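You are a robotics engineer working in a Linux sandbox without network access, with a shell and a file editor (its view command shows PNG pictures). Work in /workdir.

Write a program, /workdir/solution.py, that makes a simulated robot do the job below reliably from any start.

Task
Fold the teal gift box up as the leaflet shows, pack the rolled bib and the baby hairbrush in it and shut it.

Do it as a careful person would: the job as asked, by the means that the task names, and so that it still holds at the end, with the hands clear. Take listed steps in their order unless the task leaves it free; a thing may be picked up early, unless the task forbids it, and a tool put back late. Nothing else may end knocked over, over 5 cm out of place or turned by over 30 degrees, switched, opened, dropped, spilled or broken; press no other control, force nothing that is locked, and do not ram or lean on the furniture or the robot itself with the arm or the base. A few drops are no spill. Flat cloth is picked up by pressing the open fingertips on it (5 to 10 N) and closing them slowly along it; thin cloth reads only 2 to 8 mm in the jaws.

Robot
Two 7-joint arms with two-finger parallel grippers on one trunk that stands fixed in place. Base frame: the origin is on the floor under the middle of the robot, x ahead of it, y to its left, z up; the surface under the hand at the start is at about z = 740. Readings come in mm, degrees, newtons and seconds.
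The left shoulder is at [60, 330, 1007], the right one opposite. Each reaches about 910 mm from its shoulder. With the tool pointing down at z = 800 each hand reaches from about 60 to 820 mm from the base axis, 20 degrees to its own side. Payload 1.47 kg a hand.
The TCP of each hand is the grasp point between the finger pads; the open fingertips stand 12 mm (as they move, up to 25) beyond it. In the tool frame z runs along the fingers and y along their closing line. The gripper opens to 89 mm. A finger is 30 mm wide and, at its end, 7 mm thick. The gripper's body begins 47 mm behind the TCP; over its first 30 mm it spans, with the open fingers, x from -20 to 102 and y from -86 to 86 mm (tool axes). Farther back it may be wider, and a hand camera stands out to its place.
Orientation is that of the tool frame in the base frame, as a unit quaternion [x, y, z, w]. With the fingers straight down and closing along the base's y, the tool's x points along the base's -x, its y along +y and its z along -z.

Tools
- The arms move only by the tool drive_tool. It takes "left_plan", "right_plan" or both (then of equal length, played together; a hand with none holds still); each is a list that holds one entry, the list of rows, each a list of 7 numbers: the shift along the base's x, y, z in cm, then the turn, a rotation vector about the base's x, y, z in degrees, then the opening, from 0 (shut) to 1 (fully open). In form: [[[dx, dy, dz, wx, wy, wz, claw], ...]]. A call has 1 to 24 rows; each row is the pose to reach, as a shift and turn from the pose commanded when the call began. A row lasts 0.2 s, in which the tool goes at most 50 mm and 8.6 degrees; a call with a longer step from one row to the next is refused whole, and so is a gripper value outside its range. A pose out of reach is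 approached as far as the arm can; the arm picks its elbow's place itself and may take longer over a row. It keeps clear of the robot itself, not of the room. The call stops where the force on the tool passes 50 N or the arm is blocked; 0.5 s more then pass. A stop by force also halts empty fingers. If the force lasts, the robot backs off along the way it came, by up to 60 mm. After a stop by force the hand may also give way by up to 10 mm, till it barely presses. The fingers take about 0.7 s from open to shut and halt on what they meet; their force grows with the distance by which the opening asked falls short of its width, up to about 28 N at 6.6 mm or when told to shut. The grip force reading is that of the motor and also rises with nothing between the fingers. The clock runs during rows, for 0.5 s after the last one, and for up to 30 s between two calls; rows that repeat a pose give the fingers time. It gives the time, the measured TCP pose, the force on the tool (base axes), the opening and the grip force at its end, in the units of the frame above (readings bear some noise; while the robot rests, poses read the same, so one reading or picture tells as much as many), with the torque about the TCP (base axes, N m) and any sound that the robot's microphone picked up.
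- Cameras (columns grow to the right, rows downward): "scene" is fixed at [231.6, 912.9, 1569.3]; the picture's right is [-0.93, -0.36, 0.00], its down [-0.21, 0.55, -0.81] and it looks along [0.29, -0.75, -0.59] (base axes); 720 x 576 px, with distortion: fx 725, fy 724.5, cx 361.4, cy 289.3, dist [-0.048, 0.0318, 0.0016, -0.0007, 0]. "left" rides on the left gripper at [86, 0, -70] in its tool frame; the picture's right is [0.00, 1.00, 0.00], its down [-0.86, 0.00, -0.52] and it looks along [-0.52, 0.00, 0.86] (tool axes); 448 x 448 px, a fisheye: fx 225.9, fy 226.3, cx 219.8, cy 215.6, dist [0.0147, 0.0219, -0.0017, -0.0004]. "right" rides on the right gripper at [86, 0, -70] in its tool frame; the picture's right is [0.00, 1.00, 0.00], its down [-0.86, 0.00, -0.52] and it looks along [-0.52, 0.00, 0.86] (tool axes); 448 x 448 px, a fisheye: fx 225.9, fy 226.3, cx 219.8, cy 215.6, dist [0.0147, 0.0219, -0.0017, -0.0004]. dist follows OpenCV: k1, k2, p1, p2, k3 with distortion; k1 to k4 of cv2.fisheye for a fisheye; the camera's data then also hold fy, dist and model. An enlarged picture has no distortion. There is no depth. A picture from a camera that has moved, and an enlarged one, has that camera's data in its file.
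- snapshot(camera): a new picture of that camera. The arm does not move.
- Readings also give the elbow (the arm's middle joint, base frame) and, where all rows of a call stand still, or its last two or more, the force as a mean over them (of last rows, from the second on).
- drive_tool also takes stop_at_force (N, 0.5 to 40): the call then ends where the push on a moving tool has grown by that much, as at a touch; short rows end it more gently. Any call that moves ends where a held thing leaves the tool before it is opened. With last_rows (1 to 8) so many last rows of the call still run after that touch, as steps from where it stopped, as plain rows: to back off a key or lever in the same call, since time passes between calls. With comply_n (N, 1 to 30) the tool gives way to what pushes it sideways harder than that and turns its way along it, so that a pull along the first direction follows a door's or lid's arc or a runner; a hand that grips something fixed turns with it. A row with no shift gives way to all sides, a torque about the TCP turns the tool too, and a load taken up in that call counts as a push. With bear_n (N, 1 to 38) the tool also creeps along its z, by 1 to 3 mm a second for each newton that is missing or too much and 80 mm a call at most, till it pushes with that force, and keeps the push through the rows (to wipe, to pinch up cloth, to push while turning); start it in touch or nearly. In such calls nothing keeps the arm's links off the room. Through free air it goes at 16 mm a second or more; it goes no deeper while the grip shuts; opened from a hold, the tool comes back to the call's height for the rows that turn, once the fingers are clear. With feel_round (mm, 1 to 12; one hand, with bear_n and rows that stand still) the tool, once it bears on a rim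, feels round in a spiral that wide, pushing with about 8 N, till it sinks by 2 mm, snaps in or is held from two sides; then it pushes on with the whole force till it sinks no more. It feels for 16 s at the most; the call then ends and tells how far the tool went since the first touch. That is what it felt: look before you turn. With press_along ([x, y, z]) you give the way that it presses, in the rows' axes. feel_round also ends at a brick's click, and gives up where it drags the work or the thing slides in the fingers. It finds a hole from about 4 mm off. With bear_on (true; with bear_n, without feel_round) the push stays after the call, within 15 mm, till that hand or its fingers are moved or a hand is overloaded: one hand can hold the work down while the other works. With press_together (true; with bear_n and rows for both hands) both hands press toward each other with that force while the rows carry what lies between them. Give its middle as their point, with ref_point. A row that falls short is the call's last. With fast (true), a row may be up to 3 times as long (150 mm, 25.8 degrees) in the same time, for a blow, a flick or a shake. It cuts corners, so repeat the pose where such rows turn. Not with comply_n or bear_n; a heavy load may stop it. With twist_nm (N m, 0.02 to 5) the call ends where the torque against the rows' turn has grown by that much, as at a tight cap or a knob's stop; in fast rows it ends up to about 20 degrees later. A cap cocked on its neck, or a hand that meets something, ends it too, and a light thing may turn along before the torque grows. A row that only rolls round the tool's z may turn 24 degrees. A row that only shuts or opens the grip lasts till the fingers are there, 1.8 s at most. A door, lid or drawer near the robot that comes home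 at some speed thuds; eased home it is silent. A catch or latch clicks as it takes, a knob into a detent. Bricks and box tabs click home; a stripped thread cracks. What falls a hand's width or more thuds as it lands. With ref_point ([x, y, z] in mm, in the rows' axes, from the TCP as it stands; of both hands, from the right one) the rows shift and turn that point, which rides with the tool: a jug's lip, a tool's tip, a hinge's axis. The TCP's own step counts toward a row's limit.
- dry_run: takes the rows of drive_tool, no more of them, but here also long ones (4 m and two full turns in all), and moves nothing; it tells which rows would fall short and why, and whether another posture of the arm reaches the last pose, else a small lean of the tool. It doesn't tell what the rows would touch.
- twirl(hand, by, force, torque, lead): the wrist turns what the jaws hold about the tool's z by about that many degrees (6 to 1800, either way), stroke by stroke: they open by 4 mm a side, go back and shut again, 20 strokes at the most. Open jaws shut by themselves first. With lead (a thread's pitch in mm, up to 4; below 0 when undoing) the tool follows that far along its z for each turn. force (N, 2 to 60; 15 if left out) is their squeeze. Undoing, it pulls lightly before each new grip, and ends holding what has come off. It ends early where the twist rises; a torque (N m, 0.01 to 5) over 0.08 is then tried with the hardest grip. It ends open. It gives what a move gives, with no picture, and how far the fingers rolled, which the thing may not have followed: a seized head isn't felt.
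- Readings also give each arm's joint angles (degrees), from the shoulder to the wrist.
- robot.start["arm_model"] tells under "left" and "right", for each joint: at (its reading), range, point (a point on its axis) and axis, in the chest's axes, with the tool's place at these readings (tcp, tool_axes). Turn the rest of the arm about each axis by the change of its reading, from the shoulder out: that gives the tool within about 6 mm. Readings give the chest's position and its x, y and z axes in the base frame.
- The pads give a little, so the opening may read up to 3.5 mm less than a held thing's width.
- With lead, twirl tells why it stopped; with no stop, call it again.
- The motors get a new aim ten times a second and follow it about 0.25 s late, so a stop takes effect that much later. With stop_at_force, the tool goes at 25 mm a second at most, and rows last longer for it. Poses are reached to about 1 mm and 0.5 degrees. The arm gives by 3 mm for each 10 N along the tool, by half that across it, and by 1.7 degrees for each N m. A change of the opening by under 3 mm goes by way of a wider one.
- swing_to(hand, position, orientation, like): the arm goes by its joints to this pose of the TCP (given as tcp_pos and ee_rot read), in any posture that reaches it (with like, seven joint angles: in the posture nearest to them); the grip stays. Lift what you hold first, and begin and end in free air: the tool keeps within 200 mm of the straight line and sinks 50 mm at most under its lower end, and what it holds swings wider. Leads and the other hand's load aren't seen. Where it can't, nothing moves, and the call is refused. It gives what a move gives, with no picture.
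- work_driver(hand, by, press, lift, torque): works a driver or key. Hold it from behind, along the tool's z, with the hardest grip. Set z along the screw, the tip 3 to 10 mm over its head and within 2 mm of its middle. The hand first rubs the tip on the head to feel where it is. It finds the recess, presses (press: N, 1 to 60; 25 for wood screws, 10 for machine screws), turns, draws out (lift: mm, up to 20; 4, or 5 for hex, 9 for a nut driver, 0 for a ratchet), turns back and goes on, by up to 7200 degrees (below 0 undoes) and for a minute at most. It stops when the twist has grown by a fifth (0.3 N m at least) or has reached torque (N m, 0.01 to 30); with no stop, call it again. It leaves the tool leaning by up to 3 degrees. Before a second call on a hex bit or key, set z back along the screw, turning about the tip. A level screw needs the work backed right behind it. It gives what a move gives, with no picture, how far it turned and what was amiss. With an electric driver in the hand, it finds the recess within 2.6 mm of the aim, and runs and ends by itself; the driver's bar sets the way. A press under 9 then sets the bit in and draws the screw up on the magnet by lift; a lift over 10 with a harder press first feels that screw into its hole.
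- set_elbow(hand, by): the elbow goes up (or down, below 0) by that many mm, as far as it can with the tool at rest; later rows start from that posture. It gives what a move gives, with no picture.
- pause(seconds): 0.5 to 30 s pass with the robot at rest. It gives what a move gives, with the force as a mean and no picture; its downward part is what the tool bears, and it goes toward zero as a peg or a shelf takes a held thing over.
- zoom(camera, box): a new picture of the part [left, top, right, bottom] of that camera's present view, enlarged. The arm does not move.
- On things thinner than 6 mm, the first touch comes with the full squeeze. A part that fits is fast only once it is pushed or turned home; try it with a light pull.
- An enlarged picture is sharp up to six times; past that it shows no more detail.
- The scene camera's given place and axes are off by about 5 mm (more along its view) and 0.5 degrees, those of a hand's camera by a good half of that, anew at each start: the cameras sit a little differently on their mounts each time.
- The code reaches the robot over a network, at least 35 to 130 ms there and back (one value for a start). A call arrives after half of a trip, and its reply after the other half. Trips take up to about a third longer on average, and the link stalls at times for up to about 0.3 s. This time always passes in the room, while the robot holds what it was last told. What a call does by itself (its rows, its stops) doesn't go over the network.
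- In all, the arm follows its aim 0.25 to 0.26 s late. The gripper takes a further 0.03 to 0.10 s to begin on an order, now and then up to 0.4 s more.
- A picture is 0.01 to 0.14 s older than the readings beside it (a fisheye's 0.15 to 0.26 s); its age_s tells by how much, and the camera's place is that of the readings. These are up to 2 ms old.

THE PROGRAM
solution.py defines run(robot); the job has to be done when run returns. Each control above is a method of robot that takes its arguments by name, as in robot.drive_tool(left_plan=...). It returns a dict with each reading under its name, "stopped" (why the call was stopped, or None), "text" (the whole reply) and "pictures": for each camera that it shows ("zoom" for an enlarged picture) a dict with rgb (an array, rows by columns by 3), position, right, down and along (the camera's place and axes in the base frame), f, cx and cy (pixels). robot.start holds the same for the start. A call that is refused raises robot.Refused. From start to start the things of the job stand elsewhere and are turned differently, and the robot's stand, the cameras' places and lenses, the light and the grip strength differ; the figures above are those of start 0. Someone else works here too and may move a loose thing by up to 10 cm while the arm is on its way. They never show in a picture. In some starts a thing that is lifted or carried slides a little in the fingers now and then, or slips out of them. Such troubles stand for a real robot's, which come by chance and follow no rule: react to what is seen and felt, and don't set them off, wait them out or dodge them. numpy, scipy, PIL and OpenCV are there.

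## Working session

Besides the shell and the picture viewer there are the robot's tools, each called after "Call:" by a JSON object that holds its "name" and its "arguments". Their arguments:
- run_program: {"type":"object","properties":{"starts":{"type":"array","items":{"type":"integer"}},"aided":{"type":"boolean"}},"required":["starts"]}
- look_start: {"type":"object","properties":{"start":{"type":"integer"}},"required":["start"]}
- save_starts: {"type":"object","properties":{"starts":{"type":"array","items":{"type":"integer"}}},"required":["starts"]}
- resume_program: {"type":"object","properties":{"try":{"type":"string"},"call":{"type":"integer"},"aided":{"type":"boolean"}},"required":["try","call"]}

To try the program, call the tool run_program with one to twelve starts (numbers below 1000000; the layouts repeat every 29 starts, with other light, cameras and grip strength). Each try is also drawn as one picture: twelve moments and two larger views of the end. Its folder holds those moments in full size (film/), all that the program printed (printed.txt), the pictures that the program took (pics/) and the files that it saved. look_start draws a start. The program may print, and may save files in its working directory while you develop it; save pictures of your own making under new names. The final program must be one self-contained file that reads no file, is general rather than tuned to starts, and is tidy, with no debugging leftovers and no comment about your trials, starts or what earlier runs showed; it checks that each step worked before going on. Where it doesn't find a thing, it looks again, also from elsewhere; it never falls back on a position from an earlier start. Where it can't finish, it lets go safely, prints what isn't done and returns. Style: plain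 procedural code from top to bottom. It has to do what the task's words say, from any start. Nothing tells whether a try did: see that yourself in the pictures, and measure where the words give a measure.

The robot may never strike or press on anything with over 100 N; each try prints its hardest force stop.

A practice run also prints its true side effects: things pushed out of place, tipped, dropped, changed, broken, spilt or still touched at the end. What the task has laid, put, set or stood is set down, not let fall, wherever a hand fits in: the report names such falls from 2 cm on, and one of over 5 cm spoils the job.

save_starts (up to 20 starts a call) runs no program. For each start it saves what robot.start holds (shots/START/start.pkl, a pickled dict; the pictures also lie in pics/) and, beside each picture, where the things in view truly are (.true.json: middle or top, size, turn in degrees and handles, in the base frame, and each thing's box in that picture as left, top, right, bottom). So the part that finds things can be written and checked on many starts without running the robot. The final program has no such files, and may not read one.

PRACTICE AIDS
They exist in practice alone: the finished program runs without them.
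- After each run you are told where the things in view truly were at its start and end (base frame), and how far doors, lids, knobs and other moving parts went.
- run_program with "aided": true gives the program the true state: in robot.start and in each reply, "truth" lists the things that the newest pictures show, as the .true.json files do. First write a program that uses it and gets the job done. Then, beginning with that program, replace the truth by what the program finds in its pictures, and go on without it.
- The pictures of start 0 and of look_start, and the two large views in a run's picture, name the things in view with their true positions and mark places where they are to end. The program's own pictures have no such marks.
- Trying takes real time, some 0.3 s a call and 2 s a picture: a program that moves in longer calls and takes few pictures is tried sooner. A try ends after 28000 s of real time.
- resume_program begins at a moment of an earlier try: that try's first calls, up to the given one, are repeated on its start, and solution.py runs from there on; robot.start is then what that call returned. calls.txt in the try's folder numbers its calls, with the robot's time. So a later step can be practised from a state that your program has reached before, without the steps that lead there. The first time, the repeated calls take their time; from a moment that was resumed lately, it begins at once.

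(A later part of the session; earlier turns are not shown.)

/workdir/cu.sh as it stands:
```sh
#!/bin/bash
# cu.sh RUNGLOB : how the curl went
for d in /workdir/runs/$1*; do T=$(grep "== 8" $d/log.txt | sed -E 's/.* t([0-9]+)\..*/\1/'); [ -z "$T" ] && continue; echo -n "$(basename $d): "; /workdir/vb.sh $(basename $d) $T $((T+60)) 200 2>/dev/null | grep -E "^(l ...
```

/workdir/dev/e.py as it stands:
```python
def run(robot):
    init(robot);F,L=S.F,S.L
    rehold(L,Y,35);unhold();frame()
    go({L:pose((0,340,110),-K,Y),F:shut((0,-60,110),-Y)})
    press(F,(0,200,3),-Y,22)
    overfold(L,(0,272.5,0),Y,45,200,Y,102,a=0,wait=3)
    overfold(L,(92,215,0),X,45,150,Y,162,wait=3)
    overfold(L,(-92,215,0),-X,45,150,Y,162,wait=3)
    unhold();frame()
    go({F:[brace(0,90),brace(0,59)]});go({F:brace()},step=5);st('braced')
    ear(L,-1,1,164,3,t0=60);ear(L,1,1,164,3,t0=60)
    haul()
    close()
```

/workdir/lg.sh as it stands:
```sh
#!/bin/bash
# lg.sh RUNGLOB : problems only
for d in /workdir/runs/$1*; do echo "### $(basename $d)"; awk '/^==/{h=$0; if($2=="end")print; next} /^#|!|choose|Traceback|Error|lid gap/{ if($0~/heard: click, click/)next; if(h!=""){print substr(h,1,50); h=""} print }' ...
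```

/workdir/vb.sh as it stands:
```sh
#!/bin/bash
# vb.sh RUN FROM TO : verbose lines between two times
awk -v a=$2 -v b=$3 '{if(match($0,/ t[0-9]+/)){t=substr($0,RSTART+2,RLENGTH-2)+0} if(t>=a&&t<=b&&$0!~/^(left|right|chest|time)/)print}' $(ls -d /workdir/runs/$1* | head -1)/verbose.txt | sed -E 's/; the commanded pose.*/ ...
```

```bash
cd /workdir && ls && cat src/e.py | head -c 300; ./lg.sh 060 | head -100
```

```text
__pycache__
b.sh
cu.sh
dev
lg.sh
pics
rs.py
runs
shots
solution.py
src
start0
tmp
vb.sh

### 060_start1
== 1 bring the blank and the things within reach t
  choose [562. -40.   0.] [] edge 382.0 0.0 1393
  choose [562. -40.   0.] [] edge 382.0 0.0 1393
  choose [562. -40.   0.] [] edge 382.0 0.0 1393
  choose [569.4 -39.2   1.8] [] edge 382.0 0.0 1393
== 11 fold the lid's far wing t359.2 |box 0 -1 2 y
   ! stopped in row 7 (left hand): the force on the tool passed its limit at 50 N (the readings are from after the stop); the commanded
# Could not fold the lid's far wing: a hand was stopped in row 7 (left hand): the force on the tool passed its limit at 50 N (the readings are from after the stop)
== 16 shut the lid t586.5 |box -0 -1 1 y-0.5 t0 fw
  lid gap 140 30 10 |box -0 -1 1 y-0.5 t0 fw=90 wt=85 iw=94 bw=38 f=58 ns=89 nfe=90 nbe=96 nw=90 fs=89 ffe=90 fbe=93 fw=95
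  lid gap 0 89 91 |box 4 3 1 y1.5 t0 fw=90 wt=88 iw=92 bw=88 lid=91 f=89 ns=89 nfe=90 nbe=92 nw=90 fs=89 ffe=90 fbe=92 fw=95
# The box is folded, packed and shut.
== end t650 |box 4 3 1 y1.5 t0 fw=90 wt=88 iw=92 bw=88 lid=91 f=89 ns=89 nfe=90 nbe=92 nw=90 fs=89 ffe=90 fbe=92 fw=95
### 060_start4
== 1 bring the blank and the things within reach t
  choose [550. -10.   0.] ['bib'] edge 432.0 0.0 997
  choose [550. -10.   0.] [] edge 432.0 0.0 997
  choose [565.3 -10.9  -5.2] [] edge 432.0 0.0 997
== 16 shut the lid t558.4 |box -0 -1 1 y-0.2 t0 fw
  lid gap 140 30 10 |box -0 -1 1 y-0.2 t0 fw=90 wt=85 iw=94 bw=37 f=59 ns=89 nfe=90 nbe=95 nw=91 fs=89 ffe=90 fbe=94 fw=95
  lid gap 0 89 91 |box 0 -0 1 y-0.3 t0 fw=90 wt=87 iw=93 bw=88 lid=92 f=87 ns=89 nfe=90 nbe=91 nw=90 fs=89 ffe=90 fbe=91 fw=95
# The box is folded, packed and shut.
== end t622 |box 0 -0 1 y-0.3 t0 fw=90 wt=87 iw=93 bw=88 lid=92 f=87 ns=89 nfe=90 nbe=91 nw=90 fs=89 ffe=90 fbe=91 fw=95
### 060_start5
== 1 bring the blank and the things within reach t
  choose [568. -60.   0.] [] edge 479.0 0.0 732
  choose [568. -60.   0.] [] edge 479.0 0.0 732
  choose [568. -60.   0.] [] edge 479.0 0.0 732
  choose [568. -60.   0.] [] edge 479.0 0.0 732
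  choose [571.7 -60.2   1. ] [] edge 479.0 0.0 732
== 16 shut the lid t606.9 |box -1 -0 1 y0.0 t0 fw=
  lid gap 140 30 10 |box -1 -0 1 y0.0 t0 fw=90 wt=84 iw=95 bw=37 f=58 ns=89 nfe=90 nbe=95 nw=91 fs=89 ffe=90 fbe=97 fw=92
  lid gap 0 89 91 |box -1 -0 1 y0.0 t0 fw=90 wt=87 iw=94 bw=88 lid=92 f=87 ns=89 nfe=90 nbe=93 nw=91 fs=89 ffe=90 fbe=94 fw=92
# The box is folded, packed and shut.
== end t668 |box -1 -0 1 y0.0 t0 fw=90 wt=87 iw=94 bw=88 lid=92 f=87 ns=89 nfe=90 nbe=93 nw=91 fs=89 ffe=90 fbe=94 fw=92
### 060_start8
== 1 bring the blank and the things within reach t
  choose [550. -40.   0.] [] edge 430.0 0.005 617
  choose [550. -40.   0.] [] edge 430.0 0.005 617
  choose [550. -40.   0.] [] edge 430.0 0.005 617
  choose [559.9 -39.7   2.1] [] edge 430.0 0.005 617
== 16 shut the lid t531.1 |box -0 -1 1 y0.6 t0 fw=
  lid gap 140 30 10 |box -0 -1 1 y0.6 t0 fw=90 wt=86 iw=94 bw=37 f=57 ns=89 nfe=90 nbe=93 nw=90 fs=89 ffe=90 fbe=94 fw=94
  lid gap 0 89 91 |box -1 1 1 y0.6 t0 fw=90 wt=88 iw=92 bw=88 lid=92 f=88 ns=89 nfe=90 nbe=91 nw=90 fs=89 ffe=90 fbe=91 fw=94
# The box is folded, packed and shut.
== end t593 |box -1 1 1 y0.6 t0 fw=90 wt=88 iw=92 bw=88 lid=92 f=88 ns=89 nfe=90 nbe=91 nw=90 fs=89 ffe=90 fbe=91 fw=94
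```

```bash
cd /workdir && ./cu.sh 060 | head -60; wc -l src/*.py
```

```text
060_start1: fw=3 wt=15 iw=14 |wt=14 iw=3 |wt=14 iw=3 |fw=8 wt=32 iw=12 |fw=11 wt=62 iw=16 |
060_start4: wt=19 iw=16 |wt=51 iw=19 |wt=22 iw=4 |fw=9 wt=36 iw=10 |fw=14 wt=62 iw=17 |
060_start5: fw=3 wt=14 iw=14 |wt=14 |wt=14 |fw=8 wt=33 iw=11 |fw=11 wt=64 iw=15 |
060_start8: fw=4 wt=14 iw=14 |wt=16 |wt=16 |fw=9 wt=32 iw=8 |fw=11 wt=65 iw=13 |
    1 src/e.py
   84 src/hook.py
  267 src/p1.py
  399 src/p2.py
  337 src/p3.py
  449 src/p4.py
 1537 total
```

```bash
cd /workdir && cat src/p1.py src/hook.py
```

```text
"""Fold the teal gift box, pack the rolled bib and the baby hairbrush in it and shut it.

Lengths are in mm, angles in degrees, forces in N. Most places are given in the box's
frame: its origin is on the table under the middle of the base, x points away from the
robot and y toward the lid. S.F is the hand at the front wall's end of the blank and S.L
the hand at the lid's end. One hand pins the card to the table while the other folds.
"""
import re
from collections import namedtuple
from types import SimpleNamespace

import cv2
import numpy as np
from scipy.optimize import least_squares
from scipy.spatial.transform import Rotation

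HANDS = ("left", "right")
SIDEWAYS = {"left": 1, "right": -1}
X, Y, Z = np.eye(3)
FULL_OPENING = 88.6
REACH = 712          # from the shoulder to the spot under the wrist
WRIST = 271          # from the fingertips to the wrist
HOVER = 110          # the hand's height for a look at a thing
CARRY = 68           # a carried thing's height, just over the box's walls
SURE = .75           # the agreement with a picture from which a thing counts as found
GRIPS = {"bib": (0, 47), "brush": (-12, 16)}   # where along its length a thing is held, its width there
JOINT_GIVE = np.array([.83, .83, .87, 1.25, 1.2, 1.2, 1.2]) * 1e-6   # rad per N mm

Pose = namedtuple("Pose", "at turn opening")
S = SimpleNamespace()    # what the program knows at the moment


class Hitch(Exception):
    """A move or a step did not go as planned."""


def sin(a):
    return np.sin(np.radians(a))


def cos(a):
    return np.cos(np.radians(a))


def tan(a):
    return np.tan(np.radians(a))


def vec(*a):
    return np.array(a, float)


def unit(v):
    return v / np.linalg.norm(v, axis=-1, keepdims=True)


# ---------------------------------------------------------------- frames and poses

def box_axes(place):
    """The box frame's axes as columns, for a place (x, y, heading)."""
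    c, s = cos(place[2]), sin(place[2])
    return np.array([[c, -s * S.side, 0], [s, c * S.side, 0], [0, 0, 1]])


def to_base(p, place=None):
    place = S.place if place is None else place
    return np.asarray(p, float) @ box_axes(place).T + (place[0], place[1], S.table)


def to_box(p, place=None):
    place = S.place if place is None else place
    return (np.asarray(p, float) - (place[0], place[1], S.table)) @ box_axes(place)


def finger_length(opening):
    """How far the fingertips stand beyond the TCP."""
    return np.sqrt(55 ** 2 - (opening / 2 - 8.6) ** 2) - 30


def base_pose(tip, along, camera, opening=0):
    """Fingertips at tip, pointing along, the camera toward camera; all in the base frame."""
    z = unit(vec(*along))
    x = unit(camera - z * (camera @ z))
    turn = Rotation.from_matrix(np.column_stack([x, np.cross(z, x), z]))
    return Pose(tip - z * finger_length(opening), turn, opening)


def pose(tip, along, camera, opening=0):
    """As base_pose, in the box frame."""
    axes = box_axes(S.place)
    return base_pose(to_base(tip), axes @ along, axes @ camera, opening)


def lifted(target, height):
    return target._replace(at=target.at + Z * height)


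def lean(toward, angle):
    """The fingers' direction when the hand leans from upright toward a side."""
    return -Z * cos(angle) - toward * sin(angle)


def finger(p, toward, angle=25):
    """Shut fingers over p, leaning to the camera's side, their lowest corner at p's height."""
    return pose(vec(*p) + Z * 14 * sin(angle), lean(toward, angle), toward)


def outward(hand):
    """The box frame's direction toward this hand's own side."""
    return Y if hand == S.L else -Y


def other(hand):
    return HANDS[hand == "left"]


def shoulder(hand):
    chest = np.array(S.robot.start["chest axes"]).T
    return S.robot.start["chest position"] + chest @ S.robot.start["arm_model"][hand]["point"][0]


def reach_short(hand, wrists):
    """By how much the spots under the wrist lie out of the arm's reach."""
    return np.linalg.norm((wrists - shoulder(hand))[..., :2], axis=-1) - REACH


def reachable(hand, target):
    """The pose, leaning toward the shoulder as far as it has to for the arm to reach it."""
    for _ in range(20):
        arm = target.at - target.turn.apply(Z * (WRIST - 25)) - shoulder(hand)
        if np.linalg.norm(arm) < REACH + 3:
            break
        target = target._replace(turn=Rotation.from_rotvec(unit(np.cross(arm, Z)) * .035) * target.turn)
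    return target


def measured(hand):
    return Pose(vec(*S.last[hand + "_tcp_pos"]), Rotation.from_quat(S.last[hand + "_ee_rot"]),
                S.aim[hand].opening)


def width(hand):
    return S.last[hand + "_grip_width"]


def fingertip(hand):
    now = measured(hand)
    return to_box(now.at + now.turn.apply(Z * finger_length(min(width(hand), FULL_OPENING))))


def force(hand):
    return vec(*S.last[hand + "_force"]) @ box_axes(S.place)


def pins(hand):
    return bool(S.pin and S.pin.pose and S.pin.hand == hand)


def bears(hand):
    return hand + "_still pressing with" in S.last


def loaded(hand, target, load):
    """The pose to ask for so that the yielding arm stands at target with load on its fingertips."""
    model = S.robot.start["arm_model"][hand]
    turn, shift, points, axes = np.eye(3), np.zeros(3), [], []
    changes = np.radians(np.subtract(S.last[hand + "_joint angles"], model["at"]))
    for axis, point, change in zip(np.array(model["axis"]), np.array(model["point"]), changes):
        points.append(turn @ point + shift)
        axes.append(turn @ axis)
        step = Rotation.from_rotvec(unit(axis) * change).as_matrix()
        shift = shift + turn @ (point - step @ point)
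        turn = turn @ step
    z = turn @ model["tool_axes"][2]
    jacobian = np.cross(axes, turn @ model["tcp"] + shift + 24 * z - points).T
    give = jacobian * JOINT_GIVE @ jacobian.T + .18 * np.eye(3) + .09 * np.outer(z, z)
    return target._replace(at=target.at - give @ box_axes(S.place) @ load)


# ---------------------------------------------------------------- moving

def rows_through(start, targets, step, turn_step):
    rows = []
    for end in targets:
        turn = (end.turn * start.turn.inv()).as_rotvec()
        count = int(max(1, np.ceil(np.linalg.norm(end.at - start.at) / step - 1e-6),
                        np.ceil(np.degrees(np.linalg.norm(turn)) / turn_step - 1e-6)))
        rows += [Pose(start.at + (end.at - start.at) * t, Rotation.from_rotvec(turn * t) * start.turn,
                      end.opening) for t in np.arange(1, count + 1) / count]
        start = end
    return rows


def drive(rows, options):
    """One call of drive_tool; gives the number of rows done."""
    plans = {}
    for hand, poses in rows.items():
        aim = S.aim[hand]
        plans[hand + "_plan"] = [[[*map(float, (p.at - aim.at) / 10),
                                   *map(float, (p.turn * aim.turn.inv()).as_rotvec(degrees=True)),
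                                   float(min(1, p.opening / FULL_OPENING))] for p in poses]]
    S.last = S.robot.drive_tool(**plans, **options)
    S.clicks += S.last["text"].count("click")
    short = re.findall(r"(left|right) hand out of reach.*?row (\d+).*?short by ([\d.]+) mm and ([\d.]+)",
                       S.last["text"])
    ended = re.findall(r"stopped in row (\d+)", S.last["text"]) + [s[1] for s in short]
    done = min([len(p) for p in rows.values()] + [max(1, int(n)) for n in ended])
    for hand, poses in rows.items():
        S.aim[hand] = poses[done - 1]
    for hand, _, shift, turn in short:
        S.aim[hand] = loaded(hand, measured(hand), force(hand))
    if S.last["stopped"]:
        S.aim.update({hand: measured(hand) for hand in HANDS if not bears(hand)})
    if any(float(shift) > 5 or float(turn) > 3 for _, _, shift, turn in short):
        raise Hitch("an arm could not reach")
    return done


def move(targets, step=45, turn_step=8, hold=0, free=False, **options):
    """Take the hands through their poses together. free: they end in the air, so that the
    measured poses can stand in for the asked ones. Gives True if stop_at_force ended it.
    A stop makes both hands give way; after a harmless one both take up their work again."""
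    paths = {hand: [path] if isinstance(path, Pose) else path for hand, path in targets.items()}
    rows = {hand: rows_through(S.aim[hand], paths.get(hand, [S.aim[hand]]), step, turn_step)
            for hand in HANDS}
    driven, stops = list(paths), 0
    while rows["left"]:
        count = max(map(len, rows.values())) + hold
        rows, hold = {hand: r + r[-1:] * (count - len(r)) for hand, r in rows.items()}, 0
        done = drive({hand: rows[hand][:24] for hand in driven}, options)
        stop = S.last["stopped"]
        if stop:
            lost_touch = "left the tool" in stop
            if "stop_at_force" in options and not lost_touch:
                return True
            if S.held or not lost_touch or stops == 4:
                raise Hitch("a hand was " + stop)
            driven = [hand for hand in HANDS if hand in paths or not bears(hand)]
            done, stops = done - 1, stops + 1
        rows = {hand: rows_through(S.aim[hand], r[done:], 48, 8.4) for hand, r in rows.items()}
    if free:
        S.aim.update({hand: measured(hand) for hand in paths if not pins(hand)})
    return False


def swing(hand, target, posture):
    S.last = S.robot.swing_to(hand=hand, position=[float(v) for v in target.at],
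                              orientation=[float(v) for v in target.turn.as_quat()],
                              like=[float(v) for v in posture])
    S.aim[hand] = measured(hand)
    if S.last["stopped"]:
        raise Hitch("a swing was stopped: " + S.last["stopped"])


def wait(seconds):
    S.last = S.robot.pause(seconds=seconds)
    S.clicks += S.last["text"].count("click")


def begin(robot):
    S.robot, S.last, S.clicks = robot, robot.start, 0
    S.table, S.side, S.place = 740.0, 1, vec(0, 0, 0)
    S.F, S.L = "right", "left"
    S.pin, S.held, S.folds, S.things, S.locked = None, None, {}, {}, False
    S.mounts = {hand: np.zeros(6) for hand in HANDS}
    S.aim = {hand: Pose(None, None, FULL_OPENING) for hand in HANDS}
    S.aim = {hand: measured(hand) for hand in HANDS}

import builtins, pickle, sys, traceback, base64
np.set_printoptions(precision=1, suppress=True, linewidth=200)
def vlog(*a):
    with open('verbose.txt','a') as f: builtins.print(*a,file=f)
def log(*a):
    vlog(*a)
    with open('log.txt','a') as f: builtins.print(*a,file=f)
def print(*a): log('#',*a)
TR={}
def truth():
    for t in S.last.get('truth',[]) or []: TR[t['name'].replace('teal gift box ','')]=t
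    return TR
def short(k): return k if k=='lid' else ''.join(w[0] for w in k.split())
def tname(k):
    n,f=('left','right') if S.side>0 else ('right','left')
    return k.replace('near',n).replace('far',f).replace('wing','lid wing').replace('flap','lid flap')
def tstate():
    T=truth();b=T.get('teal gift box')
    if not b: return ''
    return '|box %.0f %.0f %.0f y%.1f t%.0f '%(*to_box(b['centre']),(b['yaw']-S.place[2]+90)%180-90,b['tilt'])+' '.join('%s=%.0f'%(short(k),T[tname(k)]['now']) for k in PANELS if tname(k) in T and abs(T[tname(k)].get('now',0))>1.5)
_drive=drive
def drive(rows,options):
    try: return _drive(rows,options)
    finally:
        for l in S.last['text'].split('\n'):
            if 'reach' in l: log('   !',l[:5],l[-110:])
            elif 'hear' in l: log('   !',l[:130])
            elif ('stopped' in l and 'as was asked' not in l): (vlog if 'left the tool' in l else log)('   !',l[:130])
        if 'blocked' in S.last['text']: vlog(S.last['text'])
        f=sys._getframe(2)
        if f.f_code.co_name in('travel','push_lid'): f=f.f_back
        s='%s:%d t%.0f'%(f.f_code.co_name,f.f_lineno,S.last['time_s'])
        for h in (S.F,S.L):
            s+='|%s %.1f %.1f %.1f F %.0f %.0f %.0f'%('F' if h==S.F else 'L',*fingertip(h),*force(h))+(' w%.1f'%width(h) if width(h)>1 else '')
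        if S.held:
            t=truth().get({'bib':'rolled bib','brush':'baby hairbrush'}[S.held.name])
            if t: s+='|held %.0f %.0f %.0f t%.0f g%.0f'%(*to_box(t['centre']),t['tilt'],S.last[S.held.hand+'_grip_force'])
        vlog(s,tstate())
def look(hand):
    r=S.robot.snapshot(camera=hand);S.last['truth']=r.get('truth',[]);truth()
    S.npic=getattr(S,'npic',0)+1
    return make_view(hand,r['pictures'][hand],S.last)
_fit=fit_box
def fit_box(views,loose=(),calibrate=False):
    n=_fit(views,loose,calibrate);T=truth();b=T.get('teal gift box')
    f=sys._getframe(1)
    while f.f_code.co_name in('see_box','inspect','overview'): f=f.f_back
    s='  see(%s) t%.0f %s n%d mis %s'%(f.f_code.co_name,S.last['time_s'],S.place,n,' '.join('%.0f/%.0f'%tuple(mismatch(v,S.folds)[::2]) for v in views))
    if b: s+=' err %.1f %.1f y%.1f'%(*-to_box(b['centre'])[:2],-((b['yaw']-S.place[2]+90)%180-90))
    log(s,' '.join('%s=%.0f'%(short(k),S.folds[k])+('/%.0f'%T[tname(k)]['now'] if tname(k) in T else '') for k in loose))
    return n
_ft=find_thing
def find_thing(name,views,near=None):
    p,sc=_ft(name,views,near);t=truth().get({'bib':'rolled bib','brush':'baby hairbrush'}[name])
    log('  find',name,p,'%.2f'%sc,*([] if t is None or p is None else ['err',p[:2]-t['centre'][:2],'%.0f'%((p[2]-t['yaw']+90)%180-90)]))
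    return p,sc
_lg=lid_gap
def lid_gap():
    g=_lg();log('  lid gap',g,S.folds['back wall'],S.folds['lid'],tstate());return g
_cp=choose_place
def choose_place():
    r=_cp();log('  choose',*r,'edge',S.edge[0],S.edge[1].round(3),len(S.clutter));return r
_att=attempt
def attempt(what,step,arguments):
    n=[e[0] for e in STEPS].index(what)
    st={k:v for k,v in vars(S).items() if k not in('robot','last')};st['start']={k:S.robot.start[k] for k in('arm_model','chest axes','chest position')}
    st['aim']={h:tuple(p) for h,p in S.aim.items()}
    if S.pin: st['pin']=SimpleNamespace(**{**vars(S.pin),'pose':tuple(S.pin.pose)})
    pickle.dump((S.last['time_s'],st,TR),open('state%d.pkl'%n,'wb'))
    log('==',n,what,'t%.1f'%S.last['time_s'],tstate())
    try: return _att(what,step,arguments)
    except Exception: log(traceback.format_exc());return False
def resume(robot,blob,first,last=99):
    t,st,tr=pickle.loads(base64.b64decode(blob));TR.update(tr)
    S.locked=False;S.robot,S.last=robot,robot.start;robot.start.update(st.pop('start'));vars(S).update(st)
    S.aim={h:Pose(*p) for h,p in S.aim.items()}
    if S.pin: S.pin.pose=Pose(*S.pin.pose)
    for what,step,*a in STEPS[first:last]:
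        if not attempt(what,step,a): break
    log('== end',tstate())
_run=run
def run(robot):
    _run(robot);log('== end t%.0f'%S.last['time_s'],tstate())
```

```bash
cd /workdir && cat src/p2.py
```

```text
# ---------------------------------------------------------------- the shapes of the things

END = {-1: "near", 1: "far"}
Panel = namedtuple("Panel", "parent hinge outward outline")


def blank_panels():
    """The flat blank: each panel's parent, a point of its hinge, its direction and its outline."""
    def whole(*half):
        return list(half) + [(-x, y) for x, y in half[::-1]]

    panels = {
        "base": Panel(None, (0, 0), Y, whole((96.5, -76.5), (96.5, 76.5))),
        "front wall": Panel("base", (0, -76.5), -Y, whole((98, -76.5), (98, -129.5))),
        "wall top": Panel("front wall", (0, -129.5), -Y, whole((96, -129.5), (96, -136.5))),
        "inner wall": Panel("wall top", (0, -136.5), -Y, whole((94, -136.5), (91, -186.5))),
        "back wall": Panel("base", (0, 76.5), Y, whole((97, 76.5), (97, 129.5))),
        "lid": Panel("back wall", (0, 129.5), Y, whole((92, 129.5), (92, 272.5))),
        "flap": Panel("lid", (0, 272.5), Y, whole((87, 272.5), (76, 317.5)))}
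    for sx, end in END.items():
        def half(*outline, sy=1):
            return [(sx * x, sy * y) for x, y in outline]

        ear = (99, 73.4), (147.5, 73.4), (147.5, 112), (138, 133), (99, 133)
        panels[end + " side"] = Panel("base", (sx * 96.5, 0), sx * X,
                                      half((96.5, -73.5), (149.5, -73.5), (149.5, 73.5), (96.5, 73.5)))
        panels[end + " front ear"] = Panel(end + " side", (0, -73.4), -Y, half(*ear, sy=-1))
        panels[end + " back ear"] = Panel(end + " side", (0, 73.4), Y, half(*ear))
        panels[end + " tab"] = Panel("inner wall", (0, -186.5), -Y,
                                     half((36, -180), (70, -180), (70, -189.5), (36, -189.5)))
        panels[end + " wing"] = Panel("lid", (sx * 92, 0), sx * X, half(
            (92, 135), (108, 141), (120, 154), (131, 171), (137, 187), (137, 249), (92, 265)))
    return panels


PANELS = blank_panels()

# Areas on the table as oblongs: (half length along x, lowest y, highest y).
BLANK_AREA = [(150, -133, 133), (137, 0, 260), (96, -190, 318)]
WORK_AREA = BLANK_AREA + [(186, -30, 30), (172, 190, 240), (28, -216, 348)]
THING_AREA = [(68, -23, 23)]


def folded(folds):
    """Each panel's mid-plane corners and normal in the box frame, for the hinge angles in folds."""
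    motions, faces = {None: (np.eye(3), np.zeros(3))}, {}
    for name, panel in PANELS.items():
        turn, shift = motions[panel.parent]
        if folds.get(name):
            hinge = vec(*panel.hinge, 1.5)
            fold = Rotation.from_rotvec(np.cross(panel.outward, Z) * np.radians(folds[name])).as_matrix()
            turn, shift = turn @ fold, shift + turn @ (hinge - fold @ hinge)
        motions[name] = turn, shift
        faces[name] = np.array([(*p, 1.5) for p in panel.outline]) @ turn.T + shift, turn[:, 2]
    return faces


def grid(*ranges):
    return np.stack(np.meshgrid(*ranges, indexing="ij"), -1).reshape(-1, len(ranges)).astype(float)


def spread(reach, step):
    return np.arange(-round(reach / step), round(reach / step) + 1) * step


def panel_points(folds):
    """Points spread evenly over all panels."""
    points = []
    for corners, _ in folded(folds).values():
        a, b, c, d = corners[[0, len(corners) // 2 - 1, -2, -1]]
        counts = np.round(np.linalg.norm([b - a, d - a], axis=1) / 22)
        shares = grid(*[(np.arange(n) + .5) / n for n in counts])
        points += [(a + (b - a) * u) * (1 - v) + (d + (c - d) * u) * v for u, v in shares]
    return np.array(points)


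def rim(half_length, half_width, z, x=0, squareness=1):
    """Points round an oval, or with a small squareness a rounded oblong."""
    a = np.arange(5, 360, 10)
    u, v = (np.sign(f(a)) * abs(f(a)) ** squareness for f in (cos, sin))
    return np.column_stack([x + half_length * u, half_width * v, z + 0 * a])


# What the pictures show at points on and round each thing: (points, colour, weight).
# Their x is the long axis; the brush's points toward its head.
LOOKS = {
    "bib": [(grid([-58, -48, -38, -30, 30, 38, 48, 58], [-15, 0, 15], [17]), "yellow", 2),
            (grid(spread(16, 8), [-16, 16], [17]), "wood", .5),
            (rim(76, 33, 12, squareness=.3), "plain", 1.5)],
    "brush": [(grid(np.arange(-65, -6, 4), [-5, 0, 5], [10]), "wood", 2),
              (rim(34, 18.5, 7, x=31), "wood", .5),
              (rim(33, 17, 7, x=31), "head", .5),
              (np.r_[grid(31 + spread(25, 5), spread(6, 6), [25]), grid(31 + spread(12, 4), [-12, 12], [25])],
               "tufts", 1.3),
              (np.r_[grid(np.arange(-72, -12, 5), [-14, 14], [8]), grid([-72], spread(8, 2), [8])], "plain", 1),
              (np.r_[grid(np.arange(-80, -12, 5), [-28, 28], [5]), rim(55, 42, 5, x=31)[np.r_[0:12, 24:36]]],
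               "bare", 2.2)]}


# ---------------------------------------------------------------- pictures

def ramp(value, low, high):
    return np.clip((value - low) / (high - low), 0, 1)


def camera(view, mount=None):
    """The camera's place and its axes as rows, corrected for how it sits on its mount."""
    mount = S.mounts[view.hand] if mount is None else mount
    return (view.eye + mount[:3] @ view.axes,
            Rotation.from_rotvec(mount[3:], degrees=True).as_matrix() @ view.axes)


def bent(angle, k):
    square = angle * angle
    return angle * (1 + square * (k[0] + square * (k[1] + square * (k[2] + square * k[3]))))


def pixel_rays(view, pixels):
    """Unit rays of pixels (column, row), in the camera's axes."""
    flat = (pixels - view.centre) / view.focal
    radius = np.linalg.norm(flat, axis=-1, keepdims=True) + 1e-9
    angle = radius.copy()
    for _ in range(8):
        angle *= radius / bent(angle, view.dist)
    return np.concatenate([flat / radius * np.sin(angle), np.cos(angle)], -1)


def read_at(view, image, points):
    """The image's values where points of the base frame are seen; 0 outside the picture."""
    eye, axes = camera(view)
    p = ((points - eye) @ axes.T).astype(np.float32).reshape(-1, points.shape[-2], 3)
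    radius = np.hypot(p[..., 0], p[..., 1]) + 1e-6
    scale = bent(np.minimum(np.arctan2(radius, p[..., 2]), 1.5), view.dist) / radius
    u, v = ((p[..., i] * scale * view.focal[i] + view.centre[i]).astype(np.float32) for i in (0, 1))
    return cv2.remap(image, u, v, cv2.INTER_LINEAR)


def clear_pixels(view, rays, other_arm):
    """The pixels that neither the lens's rim, the own gripper's body nor the other arm covers."""
    clear = rays[..., 2] > cos(63)
    clear[int(.76 * len(clear)):] = False
    for centre, radius in other_arm:
        toward = view.axes @ (centre - view.eye)
        clear &= rays @ toward < np.sqrt(max(0, toward @ toward - radius ** 2))
    return clear


def arm_balls(hand, readings):
    """Balls that cover an arm from the gripper's body to the elbow."""
    tcp, elbow = vec(*readings[hand + "_tcp_pos"]), vec(*readings[hand + "_elbow"])
    x, _, z = Rotation.from_quat(readings[hand + "_ee_rot"]).as_matrix().T
    wrist = tcp - z * (WRIST - 25)
    return ([(tcp - z * back, 55) for back in range(80, WRIST, 30)] + [(tcp - z * 85 + x * 70, 42)]
            + [(wrist + (elbow - wrist) * t, 62) for t in np.linspace(0, 1, 10)])


def make_view(hand, picture, readings):
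    """A picture with its camera and, for each colour, a map: 1 for it, -1 against it, 0 unknown."""
    view = SimpleNamespace(hand=hand, eye=vec(*picture["position"]), dist=picture["dist"],
                           axes=np.array([picture[k] for k in ("right", "down", "along")], float),
                           focal=vec(picture["f"], picture["fy"]), centre=vec(picture["cx"], picture["cy"]))
    rgb = cv2.GaussianBlur(picture["rgb"].astype(np.float32), (0, 0), .7)
    height = len(rgb)
    grey_body = np.median(rgb[int(.84 * height):int(.95 * height), int(.3 * height):int(.7 * height)], (0, 1))
    r, g, b = (rgb * grey_body.mean() / grey_body).transpose(2, 0, 1)
    rays = pixel_rays(view, np.indices(r.shape)[::-1].transpose(1, 2, 0).astype(float))
    clear = clear_pixels(view, rays, arm_balls(other(hand), readings))
    teal = ramp((g - r) / (g + r + 30), .08, .18) * ramp((g - b) / (g + b + 30), -.14, -.08)
    light, warmth = rgb.mean(2), (r - b) / (r + b + 20)
    lightest = clear & (light >= np.percentile(light[clear], 90))
    light_share = light / np.median(light[lightest])
    warm = ramp(warmth - np.clip(np.median(warmth[lightest]), .02, .08), .05, .1) * ramp(light_share, .15, .25)
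    yellow = warm * ramp((g - b) / (abs(r - b) + 10), .58, .68)
    bright = ramp(light_share, .42, .56) * (1 - teal) * (1 - warm)
    _, patches, sizes, _ = cv2.connectedComponentsWithStats((bright > .05).astype(np.uint8))
    ground = bright * (sizes[patches, cv2.CC_STAT_AREA] > 1500)   # without the print on the lid
    contrast = np.hypot(*np.gradient(np.log(b + 40)))
    busy = cv2.GaussianBlur(contrast, (0, 0), 1.2)
    tufts = ramp(busy, .005, .014) * ramp(light_share, .25, .4) * (1 - warm) * (1 - teal)
    maps = {"teal": teal - ground, "yellow": 2 * yellow - warm - bright - teal,
            "wood": warm - 2 * yellow - bright - teal, "tufts": 2 * tufts - 1, "head": 2 * (warm + tufts) - 1,
            "bare": 2 * (bright * ramp(busy, .03, .012) + teal + yellow) - 1,
            "plain": bright + teal - warm, "warm": warm, "clear": 1,
            "beige": ramp((3 * r - 2 * b) / np.median((3 * r - 2 * b)[lightest]), .5, 1),
            "contrast": contrast}
    view.maps = {name: (image * clear).astype(np.float32) for name, image in maps.items()}
    view.outline = pixel_rays(view, outline_pixels((g + b) / 2 - r, teal * clear, ground * clear))
    known = np.zeros_like(clear)
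    known[::3, ::3] = abs(view.maps["teal"][::3, ::3]) > .8
    view.rays, view.is_teal = rays[known], view.maps["teal"][known] > 0
    return view


def outline_pixels(signal, teal, bright):
    """Where teal meets something light, to a fraction of a pixel."""
    block = np.ones((7, 7), np.uint8)
    high, low = cv2.dilate(signal, block), cv2.erode(signal, block)
    inside = (signal > (high + low) / 2).astype(np.uint8)
    border = inside > cv2.erode(inside, cv2.getStructuringElement(cv2.MORPH_CROSS, (3, 3)))
    for shown in (teal, bright):
        border &= cv2.dilate((shown > .9).astype(np.uint8), block[:5, :5]) > 0
    slope = np.stack(np.gradient(signal)[::-1], -1)[border]
    shift = ((high + low) / 2 - signal)[border, None] * slope / ((slope ** 2).sum(1, keepdims=True) + 1e-6)
    return (np.argwhere(border)[:, ::-1] + shift)[np.linalg.norm(shift, axis=1) < 1.5]


def look(hand):
    return make_view(hand, S.robot.snapshot(camera=hand)["pictures"][hand], S.last)


def top_view(view, name, xs, ys, z=0):
    """One of the view's maps laid out on the table: a row for each x, a column for each y."""
    return read_at(view, view.maps[name], grid(xs, ys, [S.table + z]).reshape(len(xs), len(ys), 3))


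# ---------------------------------------------------------------- finding things

def placed(points, places, side):
    """Points of a thing's own frame in the base frame, a row for each place (x, y, heading)."""
    c, s = cos(places[:, 2:]), sin(places[:, 2:])
    x, y, z = np.transpose(points) * vec(1, side, 1)[:, None]
    return np.stack([places[:, :1] + c * x - s * y, places[:, 1:2] + s * x + c * y, S.table + z + 0 * c], -1)


def agreement(views, looks, places, side=1):
    """For each place, how well the pictures show the thing there, from -1 to 1."""
    if len(places) > 20000:
        return np.concatenate([agreement(views, looks, part, side) for part in np.array_split(places, 2)])
    total = 0
    for points, colour, weight in looks:
        points = placed(points, places, side)
        total += weight * sum(read_at(view, view.maps[colour], points).mean(1) for view in views)
    return total / len(views) / sum(weight for _, _, weight in looks)


def best_place(views, looks, places, step, side=1):
    """The best of the places, refined on finer and finer grids, and its agreement."""
    for kept, share in ((50, .33), (20, .16), (1, .1), (1, .05)):
        best = places[np.argsort(-agreement(views, looks, places, side))[:kept], None]
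        places = (best + grid(*[spread(1 if kept > 1 else 2, 1)] * 3) * step * share).reshape(-1, 3)
    scores = agreement(views, looks, places, side)
    return places[scores >= scores.max() - .003].mean(0), scores.max()


def find_thing(name, views, near=None):
    """The place of the bib or the brush and how well the best view shows it there."""
    candidates = []
    xs, ys = np.arange(250, 1050, 4), np.arange(-700, 700, 4)
    for view in views:
        seeds = cv2.dilate(top_view(view, "warm", xs, ys, 10), np.ones((5, 5)))[::3, ::3] > .7
        seeds = grid(xs[::3], ys[::3])[seeds.ravel()]
        if near is not None:
            seeds = seeds[np.linalg.norm(seeds - near[:2], axis=1) < 170]
        if len(seeds):
            places = np.array([(*seed, heading) for seed in seeds for heading in range(0, 360, 12)])
            candidates.append(best_place([view], LOOKS[name], places, vec(12, 12, 12)))
    return max(candidates, key=lambda c: c[1], default=(None, 0))


def beyond_outline(view, rays, place, faces, mount=None):
    """How far rays of the camera pass outside the box's outline, in pixels."""
    eye, axes = camera(view, mount)
    eye = to_box(eye, place)
    corners = np.array([np.resize(c, (8, 3)) if len(c) == 4 else np.r_[c, c[[0] * (8 - len(c))]]
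                        for c, _ in faces.values()]) - eye
    normals = np.array([normal for _, normal in faces.values()])[:, None]
    corners -= 1.5 * normals * np.sign((corners * normals).sum(2, keepdims=True))
    planes = np.cross(corners, np.roll(corners, -1, 1))
    planes = np.where(planes.any(2, keepdims=True), planes, planes[:, :1])
    planes = -unit(planes) * np.sign((planes * corners.mean(1, keepdims=True)).sum(2, keepdims=True))
    middles = unit(corners.mean(1))
    spans = np.arccos((unit(corners) * middles[:, None]).sum(2).min(1, keepdims=True))
    rays = (rays @ axes @ box_axes(place)).T
    past_corners = (np.cos(spans) - middles @ rays) / np.sin(spans)
    return np.maximum((planes @ rays).max(1), past_corners).min(0) * view.focal[0]


def fit_box(views, loose=(), calibrate=False):
    """Refine the box's place, the angles of the loose panels and, on request, the cameras'
    mounts, so that its outline matches the pictures. Gives the number of pixels that match."""
    first = np.r_[S.place, [S.folds.get(name, 0) for name in loose], [-.5] * len(views)]
    doubt = np.r_[30, 30, 10, [6] * len(loose), [.3] * len(views)]
    if calibrate:
        first, doubt = np.r_[first, np.zeros(12)], np.r_[doubt, [3, 3, 3, .3, .3, .3] * 2]

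    def unpack(p):
        mounts = dict(zip(HANDS, p[-12:].reshape(2, 6))) if calibrate else S.mounts
        return p[:3], {**S.folds, **dict(zip(loose, p[3:]))}, mounts

    def misses(p, rays):
        place, folds, mounts = unpack(p)
        faces = folded(folds)
        return [beyond_outline(view, r, place, faces, mounts[view.hand]) - bloom
                for view, r, bloom in zip(views, rays, p[3 + len(loose):])]

    p = first
    for reach in (8, 4, 2, 1.2):
        near = [view.outline[abs(miss) < reach][::2]
                for view, miss in zip(views, misses(p, [view.outline for view in views]))]
        p = least_squares(lambda q: np.r_[np.concatenate(misses(q, near)) / reach, (q - first) / doubt],
                          p, x_scale=doubt, loss="soft_l1", max_nfev=6).x
    S.place, S.folds, S.mounts = unpack(p)
    return sum(2 * len(rays) for rays in near)


def mismatch(view, folds):
    """Counts of pixels: light ones inside the box's outline, teal ones outside it, and all inside."""
    beyond = beyond_outline(view, view.rays, S.place, folded(folds))
    return ramp(-beyond[~view.is_teal], 1, 3).sum(), ramp(beyond[view.is_teal], 0, 2).sum(), np.sum(beyond < 0)


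def misfit(views, changes):
    return sum(sum(mismatch(view, {**S.folds, **changes})[:2]) for view in views)


def box_fits(views):
    return all(light < 10 + .035 * area for light, _, area in (mismatch(view, S.folds) for view in views))


def see_box(views, *moved):
    """Update the box's place and the angles of the moved panels."""
    settled = ("ear", "top", "inner") + ("side", "front") * S.locked
    loose = [name for name, angle in S.folds.items() if angle and not set(name.split()) & set(settled)]
    for lost in (False, True):
        if lost:
            nearby = grid(spread(140, 20), spread(140, 20), spread(40, 10))
            S.place = search_box(views, S.place + nearby, vec(20, 20, 10))
        for name in moved:
            S.folds[name] = min(range(0, 111, 5), key=lambda angle: misfit(views, {name: angle})
                                + abs(angle - S.folds.get(name, 0)) / 10)
        if fit_box(views, sorted({*loose, *moved})) > 120 and box_fits(views):
            return
    raise Hitch("the box does not look as it should")


def search_box(views, places, step):
    looks = [(panel_points(S.folds), "teal", 1)]
    return best_place(views, looks, places, step, S.side)[0]


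def find_blank(views):
    """Find the flat blank anywhere on the table and name the hands after its ends."""
    xs, ys = np.arange(200, 1000, 8), np.arange(-600, 600, 8)
    teal = sum(top_view(view, "teal", xs, ys) for view in views)
    middle = grid(xs, ys)[np.argmax(cv2.blur(np.clip(teal, -1, 1), (25, 25)))]
    places = grid(middle[0] + spread(150, 25), middle[1] + spread(200, 25), np.arange(0, 360, 10))
    S.side, S.folds = 1, {}
    S.place = search_box(views, places, vec(25, 25, 10))
    if cos(S.place[2]) < 0:
        S.side, S.place[2] = -1, S.place[2] - 180
    S.place[2] = (S.place[2] + 180) % 360 - 180
    S.F, S.L = HANDS[::-S.side]


def find_edge(views):
    """The table's near edge as (x at y = 0, slope)."""
    ys = S.place[1] + spread(300, 10)
    lines = grid(np.arange(230, S.place[0]), spread(.1, .005))
    points = np.stack(np.broadcast_arrays(lines[:, :1] + lines[:, 1:] * ys, ys, S.table), -1)
    steps = 0
    for view in views:
        outer, inner = ({name: read_at(view, view.maps[name], points + X * by)
                         for name in ("beige", "teal", "clear")} for by in (-3, 3))
        seen = np.minimum(outer["clear"], inner["clear"]) * (np.maximum(outer["teal"], inner["teal"]) < .2)
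        steps = steps + ((inner["beige"] - outer["beige"]) * (seen > .99)).sum(1)
    return lines[np.argmax(steps)]


def find_clutter(views):
    """Points of the table where two views show something else than the blank and the things."""
    xs, ys = np.arange(230, 1000, 5), np.arange(-650, 650, 5)
    points = grid(xs, ys, [S.table])
    marks = np.array([cv2.dilate(top_view(view, "contrast", xs, ys), np.ones((3, 3))) > .05 for view in views])
    plain = np.array([top_view(view, "plain", xs, ys) > .9 for view in views]) & ~marks
    marked = (marks.sum(0) >= 2) & (marks.sum(0) > plain.sum(0))
    marked |= np.all([np.maximum(top_view(view, "beige", xs, ys), top_view(view, "teal", xs, ys)) < .3
                      for view in views], 0)
    marked = cv2.morphologyEx(marked.astype(np.uint8), cv2.MORPH_OPEN, np.ones((2, 2))) > 0
    marked[1::2] = marked[:, 1::2] = False
    points = points[marked.ravel()]
    keep = (past_edge(points) > 20) & (gap(points, S.place[None], BLANK_AREA)[0] > 20)
    for place in S.things.values():
        keep &= gap(points, place[None], THING_AREA)[0] > 25
    return points[keep]


def past_edge(points):
    """How far points of the base frame lie beyond the table's near edge."""
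    return points[..., 0] - S.edge[0] - S.edge[1] * points[..., 1]


def gap(points, places, area):
    """How far the points lie outside an area of oblongs, a row for each place of that area."""
    c, s = cos(places[:, 2:]), sin(places[:, 2:])
    dx, dy = points[:, 0] - places[:, :1], points[:, 1] - places[:, 1:2]
    x, y = abs(c * dx + s * dy), (c * dy - s * dx) * S.side
    return np.min([np.maximum(x - half, np.maximum(low - y, y - high)) for half, low, high in area], 0)
```

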